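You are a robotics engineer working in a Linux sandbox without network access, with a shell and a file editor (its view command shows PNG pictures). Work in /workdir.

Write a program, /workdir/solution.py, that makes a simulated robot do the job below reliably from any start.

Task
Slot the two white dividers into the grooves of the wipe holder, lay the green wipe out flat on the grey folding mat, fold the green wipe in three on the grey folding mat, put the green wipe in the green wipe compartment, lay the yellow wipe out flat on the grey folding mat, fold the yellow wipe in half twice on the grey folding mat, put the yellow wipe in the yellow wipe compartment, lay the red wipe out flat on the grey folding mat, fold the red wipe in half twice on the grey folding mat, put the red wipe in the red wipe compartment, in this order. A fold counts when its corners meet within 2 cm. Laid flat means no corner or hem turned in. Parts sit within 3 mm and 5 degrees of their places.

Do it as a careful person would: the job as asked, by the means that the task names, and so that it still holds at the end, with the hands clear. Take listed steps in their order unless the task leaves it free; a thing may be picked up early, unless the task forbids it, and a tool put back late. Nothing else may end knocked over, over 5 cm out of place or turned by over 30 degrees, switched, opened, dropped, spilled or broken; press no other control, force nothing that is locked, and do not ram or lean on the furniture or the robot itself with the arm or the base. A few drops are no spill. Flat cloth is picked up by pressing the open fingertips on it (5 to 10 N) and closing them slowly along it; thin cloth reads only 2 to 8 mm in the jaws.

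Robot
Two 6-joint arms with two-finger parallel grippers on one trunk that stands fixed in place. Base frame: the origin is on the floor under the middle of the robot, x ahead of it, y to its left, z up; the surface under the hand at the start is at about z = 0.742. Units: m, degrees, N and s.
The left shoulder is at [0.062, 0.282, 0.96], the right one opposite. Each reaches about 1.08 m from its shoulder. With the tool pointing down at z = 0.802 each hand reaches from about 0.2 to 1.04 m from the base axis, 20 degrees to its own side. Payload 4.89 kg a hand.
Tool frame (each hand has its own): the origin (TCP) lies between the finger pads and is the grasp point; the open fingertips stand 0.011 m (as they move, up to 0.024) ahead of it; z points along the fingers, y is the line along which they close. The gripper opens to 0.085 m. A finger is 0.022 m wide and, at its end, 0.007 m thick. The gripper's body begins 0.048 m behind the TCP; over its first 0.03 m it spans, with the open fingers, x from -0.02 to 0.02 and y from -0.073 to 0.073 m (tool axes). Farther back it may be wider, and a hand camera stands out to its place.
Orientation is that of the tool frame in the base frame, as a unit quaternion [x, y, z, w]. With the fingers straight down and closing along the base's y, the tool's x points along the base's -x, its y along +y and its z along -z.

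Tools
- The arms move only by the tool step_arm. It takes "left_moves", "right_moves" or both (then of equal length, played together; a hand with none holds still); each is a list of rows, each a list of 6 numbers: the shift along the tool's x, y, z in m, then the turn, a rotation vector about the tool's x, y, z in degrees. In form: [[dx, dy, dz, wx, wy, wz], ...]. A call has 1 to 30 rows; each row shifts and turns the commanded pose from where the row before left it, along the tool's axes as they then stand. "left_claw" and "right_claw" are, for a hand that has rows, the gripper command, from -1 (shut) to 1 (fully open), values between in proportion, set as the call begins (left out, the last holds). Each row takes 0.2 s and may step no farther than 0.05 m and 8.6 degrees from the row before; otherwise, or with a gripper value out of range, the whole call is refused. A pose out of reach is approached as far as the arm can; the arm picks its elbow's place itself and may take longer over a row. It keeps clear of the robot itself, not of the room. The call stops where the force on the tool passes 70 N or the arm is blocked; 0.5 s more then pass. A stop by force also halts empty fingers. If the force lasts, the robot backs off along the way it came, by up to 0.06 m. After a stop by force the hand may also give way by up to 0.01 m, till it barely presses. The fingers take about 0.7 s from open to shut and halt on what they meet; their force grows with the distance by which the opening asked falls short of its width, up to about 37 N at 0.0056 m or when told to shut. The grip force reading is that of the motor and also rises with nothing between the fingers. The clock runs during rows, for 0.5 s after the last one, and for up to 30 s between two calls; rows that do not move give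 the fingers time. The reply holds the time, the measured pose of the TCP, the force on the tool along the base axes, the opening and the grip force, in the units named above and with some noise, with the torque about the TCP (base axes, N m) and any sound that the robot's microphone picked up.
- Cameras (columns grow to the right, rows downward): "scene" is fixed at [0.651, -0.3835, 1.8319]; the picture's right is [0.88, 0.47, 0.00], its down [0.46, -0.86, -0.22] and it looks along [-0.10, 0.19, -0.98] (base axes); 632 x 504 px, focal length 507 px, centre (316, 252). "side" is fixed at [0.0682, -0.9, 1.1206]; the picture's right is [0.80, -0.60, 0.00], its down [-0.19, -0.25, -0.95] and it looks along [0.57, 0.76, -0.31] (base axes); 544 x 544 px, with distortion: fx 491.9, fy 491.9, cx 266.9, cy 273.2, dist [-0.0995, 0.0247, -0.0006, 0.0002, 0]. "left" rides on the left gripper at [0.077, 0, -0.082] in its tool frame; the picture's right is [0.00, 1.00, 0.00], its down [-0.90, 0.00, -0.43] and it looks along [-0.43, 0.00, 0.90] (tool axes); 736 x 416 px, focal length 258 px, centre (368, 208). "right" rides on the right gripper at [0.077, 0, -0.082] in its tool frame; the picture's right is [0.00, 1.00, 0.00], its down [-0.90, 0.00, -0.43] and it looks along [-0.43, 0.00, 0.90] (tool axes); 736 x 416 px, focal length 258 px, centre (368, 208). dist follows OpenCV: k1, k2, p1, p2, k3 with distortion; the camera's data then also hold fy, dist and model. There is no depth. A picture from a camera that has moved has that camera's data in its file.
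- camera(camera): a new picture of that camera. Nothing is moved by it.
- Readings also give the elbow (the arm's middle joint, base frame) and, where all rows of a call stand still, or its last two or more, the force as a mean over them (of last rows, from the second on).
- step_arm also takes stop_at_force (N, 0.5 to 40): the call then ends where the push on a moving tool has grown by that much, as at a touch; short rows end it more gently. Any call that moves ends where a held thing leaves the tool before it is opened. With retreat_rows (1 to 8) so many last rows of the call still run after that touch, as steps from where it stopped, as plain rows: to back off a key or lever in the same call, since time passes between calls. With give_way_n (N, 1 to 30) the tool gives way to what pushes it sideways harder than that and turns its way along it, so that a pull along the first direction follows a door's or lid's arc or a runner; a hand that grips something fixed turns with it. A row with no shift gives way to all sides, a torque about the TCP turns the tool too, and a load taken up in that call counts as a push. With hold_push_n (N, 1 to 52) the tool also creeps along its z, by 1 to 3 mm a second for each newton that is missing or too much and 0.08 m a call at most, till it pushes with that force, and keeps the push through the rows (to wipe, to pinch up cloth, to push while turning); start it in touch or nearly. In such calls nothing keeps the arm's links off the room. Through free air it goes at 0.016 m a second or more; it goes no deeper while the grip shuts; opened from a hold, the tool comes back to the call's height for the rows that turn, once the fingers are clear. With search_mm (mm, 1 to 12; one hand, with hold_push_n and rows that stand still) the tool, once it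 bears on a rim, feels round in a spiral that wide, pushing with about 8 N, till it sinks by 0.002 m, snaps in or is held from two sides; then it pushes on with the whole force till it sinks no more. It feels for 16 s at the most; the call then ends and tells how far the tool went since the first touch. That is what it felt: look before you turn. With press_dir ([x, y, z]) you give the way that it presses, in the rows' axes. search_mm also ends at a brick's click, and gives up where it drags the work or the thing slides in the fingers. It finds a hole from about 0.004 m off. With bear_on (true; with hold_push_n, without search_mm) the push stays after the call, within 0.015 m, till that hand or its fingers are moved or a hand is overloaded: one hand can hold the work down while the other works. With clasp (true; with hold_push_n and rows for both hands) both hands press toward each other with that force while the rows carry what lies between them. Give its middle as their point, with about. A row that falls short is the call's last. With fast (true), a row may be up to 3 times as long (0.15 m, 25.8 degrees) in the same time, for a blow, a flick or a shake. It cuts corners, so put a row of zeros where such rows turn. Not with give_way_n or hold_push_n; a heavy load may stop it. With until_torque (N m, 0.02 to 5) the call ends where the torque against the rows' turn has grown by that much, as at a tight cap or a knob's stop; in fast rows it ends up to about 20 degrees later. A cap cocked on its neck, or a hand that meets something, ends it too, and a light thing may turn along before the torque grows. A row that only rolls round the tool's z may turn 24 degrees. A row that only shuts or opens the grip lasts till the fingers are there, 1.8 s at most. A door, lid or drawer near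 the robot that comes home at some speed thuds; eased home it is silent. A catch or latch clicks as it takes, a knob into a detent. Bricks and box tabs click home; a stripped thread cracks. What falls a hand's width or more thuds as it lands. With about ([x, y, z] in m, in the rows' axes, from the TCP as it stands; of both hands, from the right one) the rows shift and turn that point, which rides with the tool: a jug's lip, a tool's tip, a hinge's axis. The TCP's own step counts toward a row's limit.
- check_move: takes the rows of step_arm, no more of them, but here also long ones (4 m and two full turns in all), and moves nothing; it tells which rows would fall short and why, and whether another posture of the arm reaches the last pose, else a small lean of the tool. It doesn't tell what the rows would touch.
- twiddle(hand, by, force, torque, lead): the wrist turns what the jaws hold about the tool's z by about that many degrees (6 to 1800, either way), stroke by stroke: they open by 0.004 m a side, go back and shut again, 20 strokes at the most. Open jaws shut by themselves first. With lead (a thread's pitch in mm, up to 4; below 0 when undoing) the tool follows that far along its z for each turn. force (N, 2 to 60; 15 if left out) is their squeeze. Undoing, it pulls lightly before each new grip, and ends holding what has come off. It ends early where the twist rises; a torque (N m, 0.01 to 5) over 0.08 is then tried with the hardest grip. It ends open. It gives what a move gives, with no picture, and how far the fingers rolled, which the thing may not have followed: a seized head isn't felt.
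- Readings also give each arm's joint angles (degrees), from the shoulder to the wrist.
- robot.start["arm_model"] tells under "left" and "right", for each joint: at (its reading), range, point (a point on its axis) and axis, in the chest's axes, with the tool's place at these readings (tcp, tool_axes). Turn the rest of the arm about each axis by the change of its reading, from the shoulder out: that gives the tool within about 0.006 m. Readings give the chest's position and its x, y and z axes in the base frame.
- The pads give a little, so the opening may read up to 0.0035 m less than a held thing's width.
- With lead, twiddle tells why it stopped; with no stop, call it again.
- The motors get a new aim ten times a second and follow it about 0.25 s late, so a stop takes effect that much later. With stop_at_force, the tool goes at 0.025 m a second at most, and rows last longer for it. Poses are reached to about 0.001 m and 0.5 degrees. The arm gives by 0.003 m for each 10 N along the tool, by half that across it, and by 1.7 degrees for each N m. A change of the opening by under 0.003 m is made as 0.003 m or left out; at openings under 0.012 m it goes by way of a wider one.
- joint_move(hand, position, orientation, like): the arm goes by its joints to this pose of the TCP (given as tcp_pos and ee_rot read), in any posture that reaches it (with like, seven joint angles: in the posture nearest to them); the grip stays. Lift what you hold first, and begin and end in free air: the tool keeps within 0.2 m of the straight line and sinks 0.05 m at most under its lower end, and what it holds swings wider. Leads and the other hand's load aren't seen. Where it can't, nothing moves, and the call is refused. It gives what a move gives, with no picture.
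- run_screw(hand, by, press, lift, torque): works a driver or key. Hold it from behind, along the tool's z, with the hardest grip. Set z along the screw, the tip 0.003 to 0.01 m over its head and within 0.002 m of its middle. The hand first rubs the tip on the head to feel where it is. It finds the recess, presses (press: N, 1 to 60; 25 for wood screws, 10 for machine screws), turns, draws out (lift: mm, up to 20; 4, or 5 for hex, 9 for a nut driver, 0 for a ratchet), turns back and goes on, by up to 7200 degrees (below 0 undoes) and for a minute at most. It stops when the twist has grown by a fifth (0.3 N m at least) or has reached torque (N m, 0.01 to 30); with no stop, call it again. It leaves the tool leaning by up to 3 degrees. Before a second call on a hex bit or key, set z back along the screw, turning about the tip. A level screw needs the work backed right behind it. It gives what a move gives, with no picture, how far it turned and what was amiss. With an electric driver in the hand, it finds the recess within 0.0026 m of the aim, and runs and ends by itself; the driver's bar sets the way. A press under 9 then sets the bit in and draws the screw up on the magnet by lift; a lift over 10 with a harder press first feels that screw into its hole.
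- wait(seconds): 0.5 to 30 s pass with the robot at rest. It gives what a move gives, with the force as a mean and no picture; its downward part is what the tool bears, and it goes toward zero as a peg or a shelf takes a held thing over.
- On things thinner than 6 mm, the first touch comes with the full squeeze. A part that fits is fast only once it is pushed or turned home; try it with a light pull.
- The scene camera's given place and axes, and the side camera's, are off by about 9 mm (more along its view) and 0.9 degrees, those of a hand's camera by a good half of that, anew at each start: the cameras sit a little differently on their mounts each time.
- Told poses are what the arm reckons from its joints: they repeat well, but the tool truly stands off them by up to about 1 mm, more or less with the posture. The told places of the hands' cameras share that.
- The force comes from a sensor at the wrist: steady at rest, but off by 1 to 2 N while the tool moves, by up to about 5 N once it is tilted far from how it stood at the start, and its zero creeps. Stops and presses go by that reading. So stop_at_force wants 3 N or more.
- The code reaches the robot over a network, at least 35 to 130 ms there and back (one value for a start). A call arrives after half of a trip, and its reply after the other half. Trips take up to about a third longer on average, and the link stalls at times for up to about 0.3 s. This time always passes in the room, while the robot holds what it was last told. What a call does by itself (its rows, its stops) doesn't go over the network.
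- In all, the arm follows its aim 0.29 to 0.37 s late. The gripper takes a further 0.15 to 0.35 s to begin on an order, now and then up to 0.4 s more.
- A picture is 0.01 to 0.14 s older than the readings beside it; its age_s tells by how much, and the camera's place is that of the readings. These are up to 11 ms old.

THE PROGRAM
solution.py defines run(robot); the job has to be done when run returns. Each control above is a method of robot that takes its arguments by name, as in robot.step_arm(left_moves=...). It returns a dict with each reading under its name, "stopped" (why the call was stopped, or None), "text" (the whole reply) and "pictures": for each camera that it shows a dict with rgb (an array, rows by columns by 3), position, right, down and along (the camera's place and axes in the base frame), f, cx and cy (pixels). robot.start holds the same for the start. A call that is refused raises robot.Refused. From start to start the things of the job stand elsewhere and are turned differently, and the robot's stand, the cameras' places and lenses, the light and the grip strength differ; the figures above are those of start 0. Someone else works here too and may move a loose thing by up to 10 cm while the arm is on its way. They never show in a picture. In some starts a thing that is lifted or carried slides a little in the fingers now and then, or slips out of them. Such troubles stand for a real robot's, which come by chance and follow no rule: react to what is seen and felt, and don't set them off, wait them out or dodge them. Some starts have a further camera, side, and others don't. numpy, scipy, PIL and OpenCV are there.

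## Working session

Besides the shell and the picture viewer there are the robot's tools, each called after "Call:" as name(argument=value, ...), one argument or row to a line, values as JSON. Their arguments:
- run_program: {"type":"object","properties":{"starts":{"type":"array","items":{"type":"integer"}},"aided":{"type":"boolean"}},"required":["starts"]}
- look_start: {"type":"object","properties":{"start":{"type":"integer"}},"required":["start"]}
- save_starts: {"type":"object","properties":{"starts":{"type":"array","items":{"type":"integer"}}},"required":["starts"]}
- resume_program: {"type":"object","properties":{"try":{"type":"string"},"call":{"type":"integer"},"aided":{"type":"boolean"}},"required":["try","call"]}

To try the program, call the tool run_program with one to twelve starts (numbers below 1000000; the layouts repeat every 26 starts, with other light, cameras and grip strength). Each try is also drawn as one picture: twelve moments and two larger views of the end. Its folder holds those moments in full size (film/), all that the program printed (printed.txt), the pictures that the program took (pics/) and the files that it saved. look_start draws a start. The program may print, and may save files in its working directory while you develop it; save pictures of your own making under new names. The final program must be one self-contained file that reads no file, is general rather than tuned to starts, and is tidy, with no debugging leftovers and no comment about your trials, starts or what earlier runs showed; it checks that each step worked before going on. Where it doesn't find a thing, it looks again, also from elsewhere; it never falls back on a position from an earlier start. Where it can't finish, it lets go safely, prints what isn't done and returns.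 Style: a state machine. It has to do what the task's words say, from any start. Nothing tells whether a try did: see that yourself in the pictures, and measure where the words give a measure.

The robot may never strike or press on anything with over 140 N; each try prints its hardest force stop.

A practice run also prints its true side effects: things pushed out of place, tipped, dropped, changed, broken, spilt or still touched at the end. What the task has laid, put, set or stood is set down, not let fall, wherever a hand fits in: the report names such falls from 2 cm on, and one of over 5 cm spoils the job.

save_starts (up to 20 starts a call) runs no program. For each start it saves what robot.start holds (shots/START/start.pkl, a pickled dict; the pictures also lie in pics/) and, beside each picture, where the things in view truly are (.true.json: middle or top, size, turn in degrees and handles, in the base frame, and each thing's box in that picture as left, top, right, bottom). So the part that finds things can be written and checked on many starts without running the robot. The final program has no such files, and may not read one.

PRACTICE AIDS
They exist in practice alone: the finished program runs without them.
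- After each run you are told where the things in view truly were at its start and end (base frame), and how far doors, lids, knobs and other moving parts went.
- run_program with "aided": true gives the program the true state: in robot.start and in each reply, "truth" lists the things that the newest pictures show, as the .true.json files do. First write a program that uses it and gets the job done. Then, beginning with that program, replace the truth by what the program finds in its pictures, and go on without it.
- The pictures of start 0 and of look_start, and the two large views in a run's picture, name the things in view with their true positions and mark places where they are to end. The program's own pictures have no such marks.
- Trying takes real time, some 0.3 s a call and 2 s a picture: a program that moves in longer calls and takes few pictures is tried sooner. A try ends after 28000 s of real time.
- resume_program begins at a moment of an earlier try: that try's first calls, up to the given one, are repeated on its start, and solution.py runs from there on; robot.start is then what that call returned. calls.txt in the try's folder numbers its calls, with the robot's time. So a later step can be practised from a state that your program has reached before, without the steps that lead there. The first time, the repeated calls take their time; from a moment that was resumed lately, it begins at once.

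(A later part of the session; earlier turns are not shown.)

```bash
cd /workdir; wc -l src/*.py; cat src/a_head.py src/dbg.py src/b_motion.py
```

```text
   53 src/a_head.py
  171 src/b_motion.py
  113 src/c_camera.py
  161 src/d_survey.py
   66 src/dbg.py
  110 src/e_cell.py
  168 src/f_dividers.py
  123 src/g_shape.py
  245 src/h_cloth.py
  204 src/i_flat.py
  111 src/j_fold.py
  178 src/k_job.py
 1703 total
"""Slots two dividers into a wipe holder, then flattens, folds and stows three wipes."""
from collections import Counter
from dataclasses import dataclass, replace
from enum import Enum, auto

import cv2
import numpy as np
from scipy import ndimage
from scipy.optimize import least_squares
from scipy.spatial.transform import Rotation

HANDS = ("left", "right")
SIDE = {"left": 1.0, "right": -1.0}
OTHER = {"left": "right", "right": "left"}
UP = np.array([0.0, 0.0, 1.0])


class StepFailed(Exception):
    """A step did not give the result that it should."""


def unit(v):
    v = np.asarray(v, float)
    return v / max(np.linalg.norm(v), 1e-9)


def dist(a, b):
    return float(np.linalg.norm(np.asarray(a) - np.asarray(b)))


def perp(v):
    return np.array([-v[1], v[0]])


def cross(a, b):
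    return a[0] * b[1] - a[1] * b[0]


def heading(v):
    return float(np.degrees(np.arctan2(v[1], v[0])))


def toward(degrees):
    return np.array([np.cos(np.radians(degrees)), np.sin(np.radians(degrees))])


def wrap(degrees, period=360.0):
    return (degrees + period / 2) % period - period / 2


def at(xy, z):
    return np.array([xy[0], xy[1], z], float)


import time, pickle, os, sys, json  #DBG
np.set_printoptions(precision=4, suppress=True, linewidth=200)
T0 = time.time()
def log(*a):
    with open('log.txt', 'a') as f: print(f'[{time.time()-T0:5.0f}]', *a, file=f)
NCALL = [0]
def dbg_move(arms, part, t_real, t_sim, options):
    L = arms.reading
    for t in L.get('truth') or []:
        if t['name'].endswith('wipe'): TRUTH[t['name']] = t
    s = ' '.join(f"{h[0]} {L[h+'_tcp_pos']} e{1000*dist(L[h+'_tcp_pos'],part[h][-1].pos):.0f} F{L[h+'_force']} o{L[h+'_opening']}" for h in part)
    extra = [l for l in L['text'].split('\n') if not (l.startswith(('t:', 'left_', 'right_', 'chest', 'truth')) or 'joints allow' in l)]
    log(f"  t={L['t']:.1f} ({L['t']-t_sim:.1f}s, real {time.time()-t_real:.1f})", s, options or '', (L['stopped'] or '')[:110], [e[:200] for e in extra if not L['stopped'] or e[:30] not in L['stopped']] or '')
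def truth_of(reply, name):
    return [t for t in (reply.get('truth') or []) if t['name'] == name]
def save_img(name, rgb):
    cv2.imwrite(name + '.jpg', np.ascontiguousarray(rgb[..., ::-1]), [cv2.IMWRITE_JPEG_QUALITY, 92])
def save_pkl(name, obj):
    pickle.dump(obj, open(name + '.pkl', 'wb'))
TRUTH = {}
NLOOK = [0]
def dbg_look(cell, view, reply):
    NLOOK[0] += 1
    TRUTH.pop('white divider', None)
    for t in reply.get('truth') or []:
        if t['name'] == 'white divider': TRUTH.setdefault(t['name'], []).append(t)
        else: TRUTH[t['name']] = t
    pic = dict(view.picture); pic['rgb'] = np.asarray(reply['pictures'][view.name]['rgb'])
    save_pkl(f'look{NLOOK[0]:03d}_{view.name}', {'pic': pic, 'name': view.name, 'error': cell.errors[view.name], 'gains': cell.gains[view.name], 'truth': dict(TRUTH), 'mat': cell.mat and (cell.mat.origin, cell.mat.turn), 'holder': cell.holder and (cell.holder.origin, cell.holder.turn), 't': cell.arms.reading['t']})
    log('look', NLOOK[0], view.name)
def dbg_wipe(cell, colour, tag):
    t = TRUTH.get(colour + ' wipe')
    if t:
        c = np.array(t['own_corners'])
        log('TRUTH', tag, colour, 'open', t['lies_open'], 'top', t['top_z'], 'sides', [round(dist(c[i], c[(i+1) % 4]), 3) for i in range(4)], (c - at(cell.mat.origin, 0.741)).round(3).tolist())
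def guarded(f):
    def g(robot):
        try: f(robot)
        except Exception:
            import traceback; log(traceback.format_exc()); print('EXC', traceback.format_exc()[-200:])
    return g
NSNAP = [0]
def snap(robot, hand, crop=True):
    p = np.asarray(robot.camera(camera=hand)['pictures'][hand]['rgb']); NSNAP[0] += 1
    save_img(f'snap{NSNAP[0]:02d}', p[110:340, 208:528] if crop is True else p[crop] if crop else p)
P = dict(hold=0.018, inset=0.025, second=0.04, aside=0.002, beyond1=0.002, beyond2=0.0, beyond3=0.006, least=0.0033, spine=0.015, looks=60, redo=True, rise2=0.28, least_lean=27, green_inset=0.04)
def start_number():
    try: return int(os.getcwd().split('start')[-1])
    except ValueError: return 0
def dbg_fold(cell, colour, tag):
    t = TRUTH.get(colour + ' wipe')
    if not t: return
    c = 1000 * (np.array(t['own_corners']) - at(cell.mat.origin, 0.741))
    d = c[:, None] - c[None]; d2 = np.linalg.norm(d[..., :2], axis=-1); d3 = np.linalg.norm(d, axis=-1)
    near = (d2 < 45)
    log('TRUE', tag, colour[0], t['lies_open'], ' '.join('%.0f,%.0f,%.0f' % tuple(p) for p in c), 'max2d %.0f 3d %.0f' % (d2[near].max(), d3[near].max()) if near.sum() > 4 else '')
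def dbg_hang(cloth, hand, tag):
    tip = cloth.arms.measured(hand).tip
    for t in cloth.arms.reading.get('truth') or []:
        if t['name'].endswith('wipe') and t['name'][:-5] == P.get('colour'):
            log('HANG', tag, ' '.join('%.0f,%.0f,%.0f' % tuple(p) for p in 1000 * (np.array(t['own_corners']) - tip)))
def dbg_now(cell, colour, tag):
    for t in cell.arms.reading.get('truth') or []:
        if t['name'].endswith('wipe'): TRUTH[t['name']] = t
    dbg_fold(cell, colour, tag)

# ---------------------------------------------------------------- arms

FULL_OPENING = 0.085
TIP = 0.024                 # fingertips ahead of the TCP with the jaws nearly shut
FINGER = 0.007              # thickness of a fingertip
TOOL_LENGTH = 0.242         # wrist centre to TCP
WRIST_LINK = 0.100
WRIST_OFFSET = 0.134        # wrist centre beside the plane of the arm
ARM_SPAN = 0.812            # upper arm and forearm, almost stretched


@dataclass(frozen=True)
class Pose:
    """A TCP pose. The hand camera faces along `yaw`; `lean` is the horizontal
    direction in which the fingers point, its length their angle from the vertical."""
    pos: np.ndarray
    yaw: float = 0.0
    lean: tuple = (0.0, 0.0)

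    @property
    def axes(self):
        tilt = Rotation.from_rotvec([self.lean[1], -self.lean[0], 0.0], degrees=True)
        turn = Rotation.from_euler("z", self.yaw, degrees=True)
        return (tilt * turn).as_matrix() @ np.diag([-1.0, 1.0, -1.0])

    @property
    def tip(self):
        return self.pos + TIP * self.axes[:, 2]

    @staticmethod
    def with_tip(tip, yaw=0.0, lean=(0.0, 0.0)):
        pose = Pose(np.asarray(tip, float), yaw, tuple(lean))
        return pose.shifted(-TIP * pose.axes[:, 2])

    @staticmethod
    def from_axes(pos, axes, near_yaw):
        z = axes[:, 2]
        lean = unit(z[:2]) * np.degrees(np.arccos(np.clip(-z[2], -1, 1)))
        turn = Pose(pos, 0.0, lean).axes.T @ axes
        yaw = -np.degrees(np.arctan2(turn[1, 0], turn[0, 0]))
        return Pose(np.array(pos, float), near_yaw + wrap(yaw - near_yaw), tuple(lean))

    def shifted(self, by):
        return replace(self, pos=self.pos + np.asarray(by, float))

    def raised(self, by):
        return self.shifted(by * UP)

    def at_height(self, z):
        return replace(self, pos=at(self.pos, z))

    def blend(self, other, t):
        lean = (1 - t) * np.asarray(self.lean) + t * np.asarray(other.lean)
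        return Pose((1 - t) * self.pos + t * other.pos, (1 - t) * self.yaw + t * other.yaw, tuple(lean))

    def angle_to(self, other):
        return float(np.hypot(self.yaw - other.yaw, dist(self.lean, other.lean)))


def eased(poses, rows):
    if rows == 1:
        return poses
    table = np.array([[*p.pos, p.yaw, *p.lean] for p in poses])
    table = np.pad(table, ((rows - 1, rows - 1), (0, 0)), mode="edge")
    means = np.lib.stride_tricks.sliding_window_view(table, rows, axis=0).mean(axis=-1)
    return [Pose(m[:3], m[3], tuple(m[4:])) for m in means]


def claw_for(opening):
    return float(np.clip(2 * opening / FULL_OPENING - 1, -1, 1))


class Arms:
    """Turns paths of poses into step_arm calls and keeps track of the commanded poses."""

    def __init__(self, robot):
        self.robot = robot
        self.reading = robot.start
        chest = np.array(robot.start["chest position"])
        self.shoulder = {h: chest + robot.start["arm_model"][h]["point"][0] for h in HANDS}
        self.aim = {h: self.measured(h) for h in HANDS}

    def measured(self, hand):
        axes = Rotation.from_quat(self.reading[hand + "_ee_rot"]).as_matrix()
        joints = self.reading[hand + "_joint angles"]
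        return Pose.from_axes(self.reading[hand + "_tcp_pos"], axes, SIDE[hand] * (joints[-1] - joints[0]))

    def opening(self, hand):
        return self.reading[hand + "_opening"]

    def force(self, hand):
        return np.array(self.reading.get(hand + "_mean force", self.reading[hand + "_force"]))

    def links(self, hand, pose):
        """The wrist centre, the end of the forearm and the heading of the arm's plane."""
        z = pose.axes[:, 2]
        centre = pose.pos - TOOL_LENGTH * z
        out = (centre - self.shoulder[hand])[:2]
        offset = np.degrees(np.arcsin(min(1.0, WRIST_OFFSET / np.linalg.norm(out))))
        azimuth = heading(out) + SIDE[hand] * offset
        normal = at(perp(toward(azimuth)), 0.0)
        forearm_end = centre - WRIST_LINK * unit(np.cross(z, normal)) + SIDE[hand] * WRIST_OFFSET * normal
        return centre, forearm_end, azimuth

    def spare_reach(self, hand, pose):
        """How far the pose is inside the arm's reach (m); below zero it is out of reach."""
        _, forearm_end, azimuth = self.links(hand, pose)
        span = dist(forearm_end, self.shoulder[hand])
        return min(ARM_SPAN - span, span - 0.17, (165.0 - abs(pose.yaw - azimuth)) / 100)

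    def within_reach(self, hand, pose, level=False, spare=0.012):
        """The pose, leaned outward about the fingertips as far as the reach asks for.
        With `level` it leans only about the closing line, so both fingertips stay equally high."""
        out = unit((pose.pos - self.shoulder[hand])[:2])
        if level:
            out = toward(pose.yaw) * np.sign(out @ toward(pose.yaw))
        tries = [Pose.with_tip(pose.tip, pose.yaw, np.asarray(pose.lean) + angle * out) for angle in range(0, 46, 3)]
        fitting = [p for p in tries if self.spare_reach(hand, p) >= spare]
        return fitting[0] if fitting else max(tries, key=lambda p: self.spare_reach(hand, p))

    def move(self, paths, step=0.048, opening=None, rest=0, ease=1, **options):
        """Leads one or both hands through their poses; returns why it was stopped, or None.
        `ease` spreads each change of speed over so many rows, which keeps a hanging cloth from swinging."""
        paths = {h: [p] if isinstance(p, Pose) else list(p) for h, p in paths.items()}
        turn_step = 24.0 if options.get("fast") else 8.3
        poses = {h: [self.aim[h]] for h in paths}
        for goals in zip(*paths.values()):
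            legs = [(h, poses[h][-1], goal) for h, goal in zip(paths, goals)]
            count = max(max(dist(a.pos, b.pos) / step, a.angle_to(b) / turn_step) for _, a, b in legs)
            count = max(1, int(np.ceil(count)))
            for h, a, b in legs:
                poses[h] += [a.blend(b, k / count) for k in range(1, count + 1)]
        for h in paths:
            poses[h] = eased(poses[h], ease) + [poses[h][-1]] * rest
        total = len(next(iter(poses.values()))) - 1
        for first in range(0, total, 30):
            part = {h: poses[h][first:first + 31] for h in paths}
            call = {h + "_moves": [self._row(a, b) for a, b in zip(p, p[1:])] for h, p in part.items()}
            if opening is not None:
                call.update({h + "_claw": claw_for(opening) for h in paths})
            t_real, t_sim = time.time(), self.reading["t"]  #DBG
            self.reading = self.robot.step_arm(**call, **options)
            dbg_move(self, part, t_real, t_sim, options)  #DBG
            for h in paths:
                self._track(h, part[h][-1], pressing=bool(options.keys() & {"hold_push_n", "stop_at_force"}))
            if self.reading["stopped"]:
                return self.reading["stopped"]
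        return None

    def grip(self, hands, opening, rest=0, **options):
        return self.move({h: self.aim[h] for h in hands}, opening=opening, rest=rest, **options)

    def wait(self, seconds):
        self.reading = self.robot.wait(seconds=seconds)

    def _track(self, hand, wanted, pressing):
        """Where the arm did not get to its aim, the robot goes on from where the tool stands."""
        actual = self.measured(hand)
        if pressing:
            along = actual.axes[:, 2]
            actual = actual.shifted(0.0003 * max(0.0, -self.force(hand) @ along) * along)
        arrived = dist(actual.pos, wanted.pos) < 0.0012 and actual.angle_to(wanted) < 0.7
        self.aim[hand] = wanted if arrived else actual

    @staticmethod
    def _row(a, b):
        shift = a.axes.T @ (b.pos - a.pos)
        turn = Rotation.from_matrix(a.axes.T @ b.axes).as_rotvec(degrees=True)
        return [round(float(v), 6) for v in (*shift, *turn)]
```

```bash
cd /workdir; cat src/h_cloth.py src/j_fold.py src/k_job.py
```

```text
# ---------------------------------------------------------------- handling cloth

PLY = 0.001                 # thickness of one layer
BITE = 0.034                # how much cloth a pinch gathers at a hem
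SPINE_BITE = 0.050          # and at a fold, where the inner layers have to be caught as well
PINCH_OPENING = 0.039
HELD = 0.0005               # the jaws read more than this with cloth between them
RELEASE_LEAN = 45.0         # a flap let go from fingers that lean so far falls forward and unrolls


def tip_shortfall(opening):
    """How far the fingertips stand back from their shut position at this opening."""
    return 0.0567 - np.sqrt(0.057 ** 2 - (opening / 2 - 0.006) ** 2)


def spreading_lean(apart):
    """Hands that work close together lean away from each other."""
    return float(np.interp(apart, (0.10, 0.23), (30.0, 0.0)))


@dataclass(frozen=True)
class Grip:
    """A pinch across an edge of a wipe. The inner finger stays where it is set down on the cloth;
    the outer one runs along the ground and gathers all layers against it."""
    edge: np.ndarray
    inward: np.ndarray
    yaw: float
    layers: int = 1
    lean: float = 0.0       # about the closing line, the fingers pointing along the yaw
    ground: float = MAT_Z
    spine: bool = False     # the edge is a fold: the inner finger bears down, so that no layer slides under it

    @property
    def bite(self):
        return SPINE_BITE if self.spine else BITE

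    @property
    def opening(self):
        return self.bite + 0.005

    def pose(self, opening):
        """The hand tilts more as it shuts, so that the outer finger stays down."""
        gap = max(opening, 0.006)
        if self.spine:
            slope = 0.3 * self.layers * PLY / (gap + FINGER)
        else:
            slope = max((self.layers + 1) * PLY / (self.opening + FINGER), (self.layers > 1) * 1.15 * self.layers * PLY / (gap + FINGER))
        height = self.ground + slope * (gap / 2 + FINGER) + 0.011 * abs(np.sin(np.radians(self.lean)))
        lean = np.degrees(np.arcsin(slope)) * self.inward + self.lean * toward(self.yaw)
        pose = Pose.with_tip(at(self.edge + (self.bite - gap / 2) * self.inward, height), self.yaw, lean)
        return pose.shifted(tip_shortfall(opening) * pose.axes[:, 2])


class Cloth:
    """What the hands do with a wipe."""

    def __init__(self, cell):
        self.cell, self.arms = cell, cell.arms

    def fitted(self, hand, grip):
        """The grip, leaned as far as the arm's reach asks for; None if it is out of reach."""
        out = np.sign((grip.edge - self.arms.shoulder[hand][:2]) @ toward(grip.yaw))
        for extra in range(0, 31, 3):
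            leaned = replace(grip, lean=grip.lean + out * extra)
            pose = leaned.pose(grip.opening)
            if min(self.arms.spare_reach(hand, p) for p in (pose, pose.raised(0.045))) > 0.01:
                return leaned
            if out * grip.lean < 0:
                break
        return None

    def holds(self, hands):
        return all(self.arms.opening(h) > HELD for h in hands)

    def pinch(self, grips, colour, shape):
        """Takes hold of the wipe, after a last look whether it still lies as `shape` has it."""
        arms = self.arms
        grips = {h: self.fitted(h, grip) or grip for h, grip in grips.items()}
        spine, widest = any(g.spine for g in grips.values()), max(g.opening for g in grips.values())
        poses = {h: grip.pose(widest) for h, grip in grips.items()}
        goals = {h: self.cell.parked(h) for h in HANDS} | {h: pose.raised(0.045) for h, pose in poses.items()}
        self.cell.travel(goals, opening=widest)
        if has_moved(self.cell.look(next(iter(grips))), colour, shape):
            raise StepFailed("the wipe has been moved")
        if arms.move({h: pose.raised(0.005 if spine else 0.003) for h, pose in poses.items()}, step=0.022):
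            raise StepFailed("a hand met something above the wipe")
        push, stages = (9.0, np.linspace(widest, 0.017, 8)[1:]) if spine else (7.0, (0.026, 0.013, 0.0))
        arms.grip(grips, None, rest=2, hold_push_n=push)
        for opening in stages:
            lift = {h: arms.aim[h].pos[2] - poses[h].pos[2] for h in grips}
            poses = {h: grip.pose(opening) for h, grip in grips.items()}
            arms.move({h: poses[h].raised(lift[h]) for h in grips}, opening=opening, rest=int(spine), hold_push_n=push)
        if spine:
            arms.move({h: arms.aim[h].raised(0.004) for h in grips})
        if max(arms.opening(h) for h in grips) > 0.003:
            arms.grip(grips, 0.0)
        log('PINCH', [(h[0], g.layers, round(g.lean), arms.opening(h)) for h, g in grips.items()])  #DBG
        if not self.holds(grips):
            raise StepFailed("the pinch did not catch the wipe")

    def carry(self, paths, **options):
        """Leads the holding hands through their poses."""
        arms = self.arms
        stopped = arms.move({h: [arms.within_reach(h, p) for p in path] for h, path in paths.items()}, **options)
        if not self.holds(paths):
            raise StepFailed("the wipe slipped from the fingers")
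        if stopped and "stop_at_force" not in options:
            raise StepFailed("a hand met something on its way")

    def smooth_off(self, ways, layers):
        """Lets go, and strokes the gathered edge flat with the hind finger."""
        arms, opening = self.arms, 0.05
        arms.grip(ways, opening)
        paths = {}
        for h, way in ways.items():
            here = arms.aim[h]
            level = here.raised(MAT_Z + (layers + 3.5) * PLY - tip_shortfall(opening) - here.tip[2])
            reach = opening / 2 + BITE + 0.006
            paths[h] = [level, level.shifted(at(reach * way, 0.0)), level.shifted(at(reach * way, 0.05))]
        arms.move({h: [arms.within_reach(h, p, level=True) for p in path] for h, path in paths.items()}, step=0.014)

    def draw_out(self, hand):
        """Hangs the wipe from one hand and lays it out aslant across the mat."""
        mat, here = self.cell.mat, self.arms.aim[hand]
        start, end = mat.place((-0.15, -0.10)), mat.place((0.11, 0.15))
        way = unit(end - start)
        yaw = heading(way) - 90
        self.carry({hand: [Pose.with_tip(at(here.tip, MAT_Z + 0.32), here.yaw),
                           Pose.with_tip(at(start, MAT_Z + 0.39), yaw)]}, ease=4)
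        self.carry({hand: [Pose.with_tip(at(start, MAT_Z + 0.33), yaw),
                           Pose.with_tip(at(end, MAT_Z + 0.010), yaw)]}, step=0.04, ease=4)
        self.smooth_off({hand: way}, 4)

    def spread(self):
        """Hangs the wipe taut between both hands and draws it over the table's edge onto the mat."""
        mat, arms = self.cell.mat, self.arms

        def poses(width, lean, *places):
            middle = 0.012 + max(0.0, width / 2 - 0.13)
            yaws = {h: mat.turn - 90 * SIDE[h] for h in HANDS}
            return {h: [Pose.with_tip(at(mat.place((x, middle + SIDE[h] * width / 2)), MAT_Z + z), yaws[h],
                                      lean * toward(yaws[h])) for x, z in places] for h in HANDS}

        width = dist(arms.aim["left"].tip, arms.aim["right"].tip)
        lean = spreading_lean(width)
        paths = poses(width, lean, (-0.12, 0.30), (-0.215, 0.30))
        self.carry({h: [arms.aim[h].raised(0.10)] + paths[h] for h in HANDS}, ease=3)
        self.carry(poses(0.37, lean, (-0.215, 0.30)), step=0.01, stop_at_force=3)
        width = dist(arms.aim["left"].tip, arms.aim["right"].tip) - 0.006
        log('width', round(width, 3))  #DBG
        self.carry(poses(width, spreading_lean(width), (-0.215, 0.20), (-0.08, 0.12), (0.105, 0.006)), step=0.035, ease=4)
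        self.smooth_off({h: toward(mat.turn) for h in HANDS}, 1)

    def stroke(self, hand, start, end):
        """Strokes just above the cloth with the shut fingers, which lays down what stands up."""
        yaw = wrap(heading(end - start) + 90, 180)
        first, last = (Pose.with_tip(at(p, MAT_Z + 3.5 * PLY), yaw) for p in (start, end))
        path = [self.arms.within_reach(hand, p) for p in (first.raised(0.04), first, last, last.raised(0.04))]
        self.cell.travel({hand: path[0], OTHER[hand]: self.cell.parked(OTHER[hand])}, opening=0.0)
        self.arms.move({hand: path[1:]}, step=0.016)

    def flap_path(self, grip, target, lean):
        """The arc on which a pinched edge is turned over till it would lie flat on the target."""
        way = unit(target - grip.edge)
        start, end = grip.edge + BITE * grip.inward, target - BITE * way
        rise, low = (0.375 if grip.layers == 1 else P['rise2']) * dist(start, end), MAT_Z + (2 * grip.layers + 7) * PLY
        return [Pose.with_tip(at((start + end) / 2 - np.cos(a) * (end - start) / 2, low + rise * np.sin(a)), grip.yaw,
                              grip.lean * toward(grip.yaw) - lean * min(1.0, a / 2.4) * way)
                for a in np.linspace(0.0, np.pi, 9)[1:]]

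    def release_lean(self, grips, targets):
        """The largest lean at the end of a flap's arc that the arms reach."""
        for lean in np.arange(RELEASE_LEAN, 0.0, -3.0):
            if all(self.arms.spare_reach(h, self.flap_path(grip, targets[h], lean)[-1]) > 0.04 for h, grip in grips.items()):
                return lean
        return 0.0

    def turn_over(self, grips, targets):
        """Folds the pinched edge over onto the targets, and lets go there."""
        arms, lean, opening = self.arms, self.release_lean(grips, targets), 0.021
        log('lean', lean)  #DBG
        self.carry({h: self.flap_path(grip, targets[h], lean) for h, grip in grips.items()}, step=0.025)
        arms.move({h: arms.aim[h].raised(opening / 2 * np.sin(np.radians(lean))) for h in grips}, opening=opening, rest=1)
        ways = {h: unit(targets[h] - grip.edge) for h, grip in grips.items()}
        arms.move({h: [arms.aim[h].shifted(at(ahead * ways[h], up)) for ahead, up in ((0.025, 0.012), (0.035, 0.06))]
                   for h in grips}, step=0.015)

    def iron(self, corners, ways, layers):
        """Pats down the corners of a flap: the shut fingers come from behind, tip over what stands up and press it."""
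        arms = self.arms

        def poses(*places):
            return {h: [arms.within_reach(h, Pose.with_tip(at(corner - back * ways[h], MAT_Z + layers * PLY + up), arms.aim[h].yaw))
                        for back, up in places] for h, corner in corners.items()}

        arms.move(poses((0.044, 0.045), (0.042, 0.012)), opening=0.0, step=0.025)
        arms.move(poses((0.040, 0.007), (0.024, 0.011), (0.015, 0.007), (0.008, 0.0015)), step=0.009, rest=1)
        arms.move(poses((0.008, 0.05)), step=0.025)

    def drape_in(self, hand, grip, place, spine_middle):
        """Hangs a folded wipe outside the near wall of a compartment and draws it over the wall onto the floor."""
        here, yaw = self.arms.aim[hand].tip[:2], place.turn + wrap(grip.yaw - heading(-grip.inward))

        def inside(*places):
            return [Pose.with_tip(at(place.place((x, spine_middle[1])), z), yaw) for x, z in places]

        lifted = [Pose.with_tip(at(here - back * grip.inward, z), grip.yaw) for back, z in ((0.03, MAT_Z + 0.08), (0.06, RIM_Z + 0.16))]
        self.carry({hand: lifted + inside((-0.13, RIM_Z + 0.16))}, step=0.035, ease=3)
        dbg_hang(self, hand, 'high %.4f' % self.arms.opening(hand))  #DBG
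        self.carry({hand: inside((-0.13, RIM_Z + 0.08), (-0.06, RIM_Z + 0.07), (0.0, RIM_Z + 0.03),
                                 (spine_middle[0] - 0.036, FLOOR_Z + 0.010))}, step=0.022, ease=2)
        self.release({hand: toward(place.turn)})

    def lower_in(self, grips, targets):
        """Carries a strip by its long fold and sets it down on the holder's floor, with that fold on the targets."""
        def poses(*places):
            return {h: [Pose.with_tip(at(targets[h] + inside * g.inward, z), g.yaw, g.lean * toward(g.yaw)) for inside, z in places]
                    for h, g in grips.items()}

        high = SEATED_TOP + 0.09
        paths = poses((0.065, high))
        self.carry({h: [self.arms.aim[h].shifted(at(-0.015 * g.inward, high - MAT_Z))] + paths[h] for h, g in grips.items()}, step=0.03, ease=3)
        dbg_hang(self, 'right', 'high %.4f %.4f' % (self.arms.opening('left'), self.arms.opening('right')))  #DBG
        self.carry(poses((0.065, FLOOR_Z + 0.05), (0.050, FLOOR_Z + 0.025), (0.036, FLOOR_Z + 0.009)), step=0.018, ease=2)
        dbg_hang(self, 'right', 'laid')  #DBG
        self.release({h: -grip.inward for h, grip in grips.items()})

    def release(self, outward):
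        arms = self.arms
        arms.move({h: arms.aim[h].shifted(at(0.010 * way, 0.0)) for h, way in outward.items()}, opening=0.034, rest=1)
        arms.move({h: arms.within_reach(h, arms.aim[h].raised(0.08)) for h in outward}, step=0.02)

    def let_go(self):
        """Frees the hands after a mishap. A wipe that hangs from a hand is laid on the mat first."""
        arms = self.arms
        holding = [h for h in HANDS if HELD < arms.opening(h) < 0.02 and arms.aim[h].tip[2] > MAT_Z + 0.03]
        for hand in HANDS:
            if hand not in holding[:1] and arms.opening(hand) < 0.03:
                arms.grip([hand], PINCH_OPENING)
        if holding:
            hand, other = holding[0], OTHER[holding[0]]
            arms.move({other: arms.within_reach(other, arms.aim[other].shifted((0.0, 0.06 * SIDE[other], 0.06)))})
            self.cell.travel({other: self.cell.parked(other)})
            self.draw_out(hand)


# ---------------------------------------------------------------- folding and putting away

# A wipe's size along the mat's x and y, as shares of its side: flat, folded once and folded twice.
IN_THREE = ((1.0, 1.0), (2 / 3, 1.0), (1 / 3, 1.0))
IN_HALF_TWICE = ((1.0, 1.0), (1 / 2, 1.0), (1 / 2, 1 / 2))
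FOLDS = {"green": IN_THREE, "yellow": IN_HALF_TWICE, "red": IN_HALF_TWICE}


class Folder:
    """Folds a wipe that lies flat on the mat and puts it in its compartment."""

    def __init__(self, cell, cloth, colour):
        self.cell, self.cloth, self.colour = cell, cloth, colour
        self.side = WIPE_SIDE
        self.hems_far = True        # whether the first fold has laid the hems on the far side

    def has_size(self, sheet, folds, frame):
        """Whether the outline is that of the wipe after so many true folds."""
        excess = sheet.size_in(frame) - self.side * np.array(FOLDS[self.colour][folds])[:, None]
        log('SIZE', folds, (1000 * excess).round().tolist(), 'miss', (1000 * sheet.missing).round(), 'dent', (1000 * sheet.dents).round())  #DBG
        return -0.02 < excess.min() and excess.max() < 0.025 and sheet.missing.max() < 0.025 and sheet.dents.max() < 0.015

    def edge_grips(self, left, right, inward, inset, **kind):
        """Grips for both hands on the edge between two corners."""
        along = unit(right - left)
        inward = perp(along) * np.sign(perp(along) @ inward)
        lean = spreading_lean(dist(left, right) - 2 * inset)
        grips = {"left": Grip(left + inset * along, inward, wrap(heading(along)), lean=lean, **kind),
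                 "right": Grip(right - inset * along, inward, wrap(heading(-along)), lean=lean, **kind)}
        return {h: self.cloth.fitted(h, grip) or grip for h, grip in grips.items()}

    def plan_across(self, sheet, from_near, share, beyond):
        """Grips, their targets and the corners' targets that bring the near or the far hem over this share of the wipe."""
        near_right, far_right, far_left, near_left = sheet.in_frame(self.cell.mat)
        hem, opposite = np.array([near_left, near_right]), np.array([far_left, far_right])
        if not from_near:
            hem, opposite = opposite, hem
        way = unit((opposite - hem).sum(axis=0))
        left, right = hem + share * (opposite - hem) + beyond * way
        grips = self.edge_grips(*hem, way, P['inset'])
        targets = [{h: (left + right) / 2 + SIDE[h] * half * unit(left - right) for h in HANDS}
                   for half in (dist(grips["left"].edge, grips["right"].edge) / 2, dist(*hem) / 2 - 0.012)]
        return grips, *targets

    def plan_sideways(self, sheet):
        """The same for the left hand, which brings the right end of a halved wipe onto the left end."""
        near_right, far_right, far_left, near_left = sheet.in_frame(self.cell.mat)
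        right, left = unit(far_right - near_right), unit(far_left - near_left)
        start, end, from_hems = (far_right, far_left, -1.0) if self.hems_far else (near_right, near_left, 1.0)
        grip = Grip(start + from_hems * P['second'] * right, perp(right), heading(right), 2)
        targets = [{"left": end + from_hems * inset * left + P['beyond2'] * perp(left)} for inset in (P['second'] + P['aside'], 0.012)]
        return {"left": self.cloth.fitted("left", grip) or grip}, *targets

    def fold(self, sheet, folds):
        """Makes the fold that comes after so many folds."""
        if folds == 0:
            self.side = sheet.sides.mean()
        if FOLDS[self.colour] is IN_THREE:
            plan = self.plan_across(sheet, False, 2 / 3, P['beyond1'] - 0.004) if folds == 0 else self.plan_across(sheet, True, 1.0, P['beyond3'])
        elif folds == 0:
            plans = [self.plan_across(sheet, from_near, 1.0, P['beyond1']) for from_near in (True, False)]
            self.hems_far = self.cloth.release_lean(*plans[0][:2]) >= min(P['least_lean'], self.cloth.release_lean(*plans[1][:2]))
            plan = plans[0 if self.hems_far else 1]
        else:
            plan = self.plan_sideways(sheet)
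        grips, targets, corners = plan
        self.cloth.pinch(grips, self.colour, sheet.shape)
        self.require_layers(grips)
        self.cloth.turn_over(grips, targets)
        dbg_now(self.cell, self.colour, 'turned')  #DBG
        layers = round(1 / np.prod(FOLDS[self.colour][folds + 1]) + 0.2)
        self.cloth.iron(corners, {h: unit(targets[h] - grip.edge) for h, grip in grips.items()}, layers)

    def require_layers(self, grips):
        for hand, grip in grips.items():
            if grip.layers > 1 and self.cell.arms.opening(hand) < P['least']:
                raise StepFailed("the pinch did not catch all layers")

    def stow(self, sheet):
        """Takes up the wipe by its last fold, and lays it in its compartment."""
        near_right, far_right, far_left, near_left = sheet.in_frame(self.cell.mat)
        place, (depth, width) = self.compartment(), sheet.size_in(self.cell.mat).mean(axis=1)
        if FOLDS[self.colour] is IN_THREE:
            grips = self.edge_grips(near_left, near_right, sheet.middle - near_left, P['green_inset'], layers=3, spine=True)
            self.cloth.pinch(grips, self.colour, sheet.shape)
            dbg_now(self.cell, self.colour, 'pinched')  #DBG
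            half = dist(grips["left"].edge, grips["right"].edge) / 2
            self.cloth.lower_in({h: replace(g, inward=toward(place.turn), yaw=place.turn - 90 * SIDE[h]) for h, g in grips.items()},
                                {h: place.place((-depth / 2, SIDE[h] * half)) for h in HANDS})
        else:
            along, aside = unit(far_right - near_right), -P['spine'] if self.hems_far else P['spine']
            grip = Grip((near_right + far_right) / 2 + aside * along, perp(along), heading(along), 4, spine=True)
            self.cloth.pinch({"right": grip}, self.colour, sheet.shape)
            self.cloth.drape_in("right", grip, place, (width / 2, aside))

    def compartment(self):
        return Frame(self.cell.holder.place(LABELS[self.colour]), self.cell.holder.turn)

    def is_stowed(self):
        """Whether the wipe lies folded within the walls of its compartment."""
        place = self.compartment()
        view = self.cell.look_at("right", place.origin, 0.30)
        dbg_fold(self.cell, self.colour, 'STOWED')  #DBG
        shape, whole = wipe_shape(view, self.colour, self.cell.holder, place.origin, 0.25, FLOOR_Z + 0.005)
        if not whole:
            return False
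        beyond = (np.abs(place.local(shape.points)) - COMPARTMENT_HALF[self.colour]).max()
        log('BEYOND', round(1000 * beyond), (1000 * place.local(shape.middle)).round())  #DBG
        return self.has_size(Sheet(shape), 2, place) and beyond < 0.008


# ---------------------------------------------------------------- the job

class State(Enum):
    SURVEY = auto()
    CHECK_SLOT = auto()
    TAKE_DIVIDER = auto()
    SLOT_DIVIDER = auto()
    INSPECT_WIPE = auto()
    DRAW_OUT = auto()
    SPREAD = auto()
    STROKE = auto()
    FOLD = auto()
    STOW = auto()
    CHECK_STOWED = auto()
    DONE = auto()
    GIVE_UP = auto()


# How often a state may be entered for one divider or wipe, and where to go on when it fails.
LIMITS = {State.SURVEY: (3, State.SURVEY),
          State.CHECK_SLOT: (10, State.CHECK_SLOT),
          State.TAKE_DIVIDER: (6, State.CHECK_SLOT),
          State.SLOT_DIVIDER: (6, State.CHECK_SLOT),
          State.INSPECT_WIPE: (P['looks'], State.INSPECT_WIPE),
          State.DRAW_OUT: (15, State.INSPECT_WIPE),
          State.SPREAD: (25, State.INSPECT_WIPE),
          State.STROKE: (12, State.INSPECT_WIPE),
          State.FOLD: (14, State.INSPECT_WIPE),
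          State.STOW: (8, State.INSPECT_WIPE),
          State.CHECK_STOWED: (8, State.CHECK_STOWED)}


class Job:
    """The state machine. Each state's method does one step and returns the next state."""

    def __init__(self, robot):
        self.cell = Cell(robot)
        self.cloth, self.dividers = Cloth(self.cell), Dividers(self.cell)
        self.slots, self.colours = list(range(len(SLOTS))), list(FOLDS)
        self.visits = Counter()
        self.previous = None
        self.flattener = self.folder = self.sheet = self.grips = None
        self.folds = 0

    def run(self, state=State.SURVEY):
        while state in LIMITS:
            limit, on_failure = LIMITS[state]
            self.visits[state] += 1
            if self.visits[state] > limit:
                break
            log('STATE', state.name, self.colours[:1], round(self.cell.arms.reading['t']))  #DBG
            try:
                following = getattr(self, state.name.lower())()
            except (StepFailed, self.cell.robot.Refused) as failure:
                print(f"{state.name.lower().replace('_', ' ')}: {failure}")
                log('FAILED', failure)  #DBG
                self.free_hands()
                following = on_failure
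            self.previous, state = state, following
        self.finish()

    def free_hands(self):
        try:
            if self.slots:
                self.dividers.let_go()
            else:
                self.cloth.let_go()
        except (StepFailed, self.cell.robot.Refused) as failure:
            print(f"letting go: {failure}")

    def finish(self):
        self.free_hands()
        try:
            self.cell.travel({h: self.cell.parked(h) for h in HANDS})
        except (StepFailed, self.cell.robot.Refused) as failure:
            print(f"parking: {failure}")
        left_over = [f"divider {k + 1}" for k in self.slots] + [f"the {colour} wipe" for colour in self.colours]
        print("Not done: " + ", ".join(left_over) if left_over else "Done.")
        log('END', left_over, round(self.cell.arms.reading['t']))  #DBG

    def next_thing(self):
        self.visits.clear()
        if self.slots:
            return State.TAKE_DIVIDER
        if not self.colours:
            return State.DONE
        self.flattener = Flattener(self.cell, self.cloth, self.colours[0])
        self.folder = Folder(self.cell, self.cloth, self.colours[0])
        self.folds = 0
        return State.INSPECT_WIPE

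    def survey(self):
        self.cell.survey()
        return self.next_thing()

    def take_divider(self):
        self.dividers.pick(self.dividers.locate())
        return State.SLOT_DIVIDER

    def slot_divider(self):
        self.dividers.insert(self.slots[0])
        return State.CHECK_SLOT

    def check_slot(self):
        if not self.dividers.is_seated(self.slots[0]):
            return State.TAKE_DIVIDER
        self.slots.pop(0)
        return self.next_thing()

    def find_wipe(self):
        """The wipe's outline: over the mat first, then all over the table, and from close by."""
        cell, colour = self.cell, self.colours[0]
        for hand, place in (("left", (0.0, 0.0)), ("left", (0.1, 0.3)), ("right", (0.05, -0.35)), ("left", (0.3, 0.0))):
            view = cell.look_at(hand, cell.mat.place(place), 0.45)
            shape, whole = wipe_shape(view, colour, cell.holder, cell.mat.origin)
            if whole and dist(shape.middle, cell.mat.origin) < 0.15:
                return shape
            shape, _ = wipe_shape(view, colour, cell.holder, cell.mat.place((0.15, 0.0)), 0.6)
            if shape:
                hand = "left" if cell.mat.local(shape.middle)[1] > -0.1 else "right"
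                view = cell.look_at(hand, shape.middle, 0.36, heading(shape.middle - cell.arms.shoulder[hand][:2]))
                shape, _ = wipe_shape(view, colour, cell.holder, shape.middle, 0.3)
                if shape:
                    return shape
        raise StepFailed(f"the {colour} wipe was not found")

    def inspect_wipe(self):
        mat, shape = self.cell.mat, self.find_wipe()
        dbg_fold(self.cell, self.colours[0], f'look{self.folds}')  #DBG
        sheet = self.sheet = Sheet(shape)
        on_mat = np.all(np.abs(mat.local(shape.points)) < np.add(MAT_HALF, 0.004))
        while self.folds and not self.folder.has_size(sheet, self.folds, mat):
            self.folds = self.folds - 1 if self.previous is State.FOLD else 0
        if self.folds:
            return State.FOLD if self.folds == 1 else State.STOW
        log('SHEET', (1000 * sheet.sides).round(), 'miss', (1000 * sheet.missing).round(), 'dent', (1000 * sheet.dents).round(), round(1000 * sheet.skew), on_mat)  #DBG
        if sheet.is_flat() and on_mat and sheet.is_square_to(mat):
            return State.FOLD
        if sheet.is_open() and on_mat and 0.010 <= sheet.missing.max() < 0.035 and self.previous is not State.STROKE:
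            return State.STROKE
        if dist(shape.middle, mat.origin) > 0.2 or self.flattener.is_stuck(shape):
            return State.DRAW_OUT
        self.grips = self.flattener.spreading_grips(shape)
        return State.SPREAD if self.grips else State.DRAW_OUT

    def draw_out(self):
        self.flattener.draw_out(self.sheet.shape)
        return State.INSPECT_WIPE

    def spread(self):
        self.flattener.spread(self.sheet.shape, self.grips)
        return State.INSPECT_WIPE

    def stroke(self):
        self.flattener.stroke_corners(self.sheet)
        return State.INSPECT_WIPE

    def fold(self):
        self.folds += 1
        self.folder.fold(self.sheet, self.folds - 1)
        return State.INSPECT_WIPE

    def stow(self):
        self.folder.stow(self.sheet)
        return State.CHECK_STOWED

    def check_stowed(self):
        if not self.folder.is_stowed() and P['redo']:
            self.folds = 0
            return State.INSPECT_WIPE
        self.colours.pop(0)
        return self.next_thing()


def run(robot):
    Job(robot).run()
```

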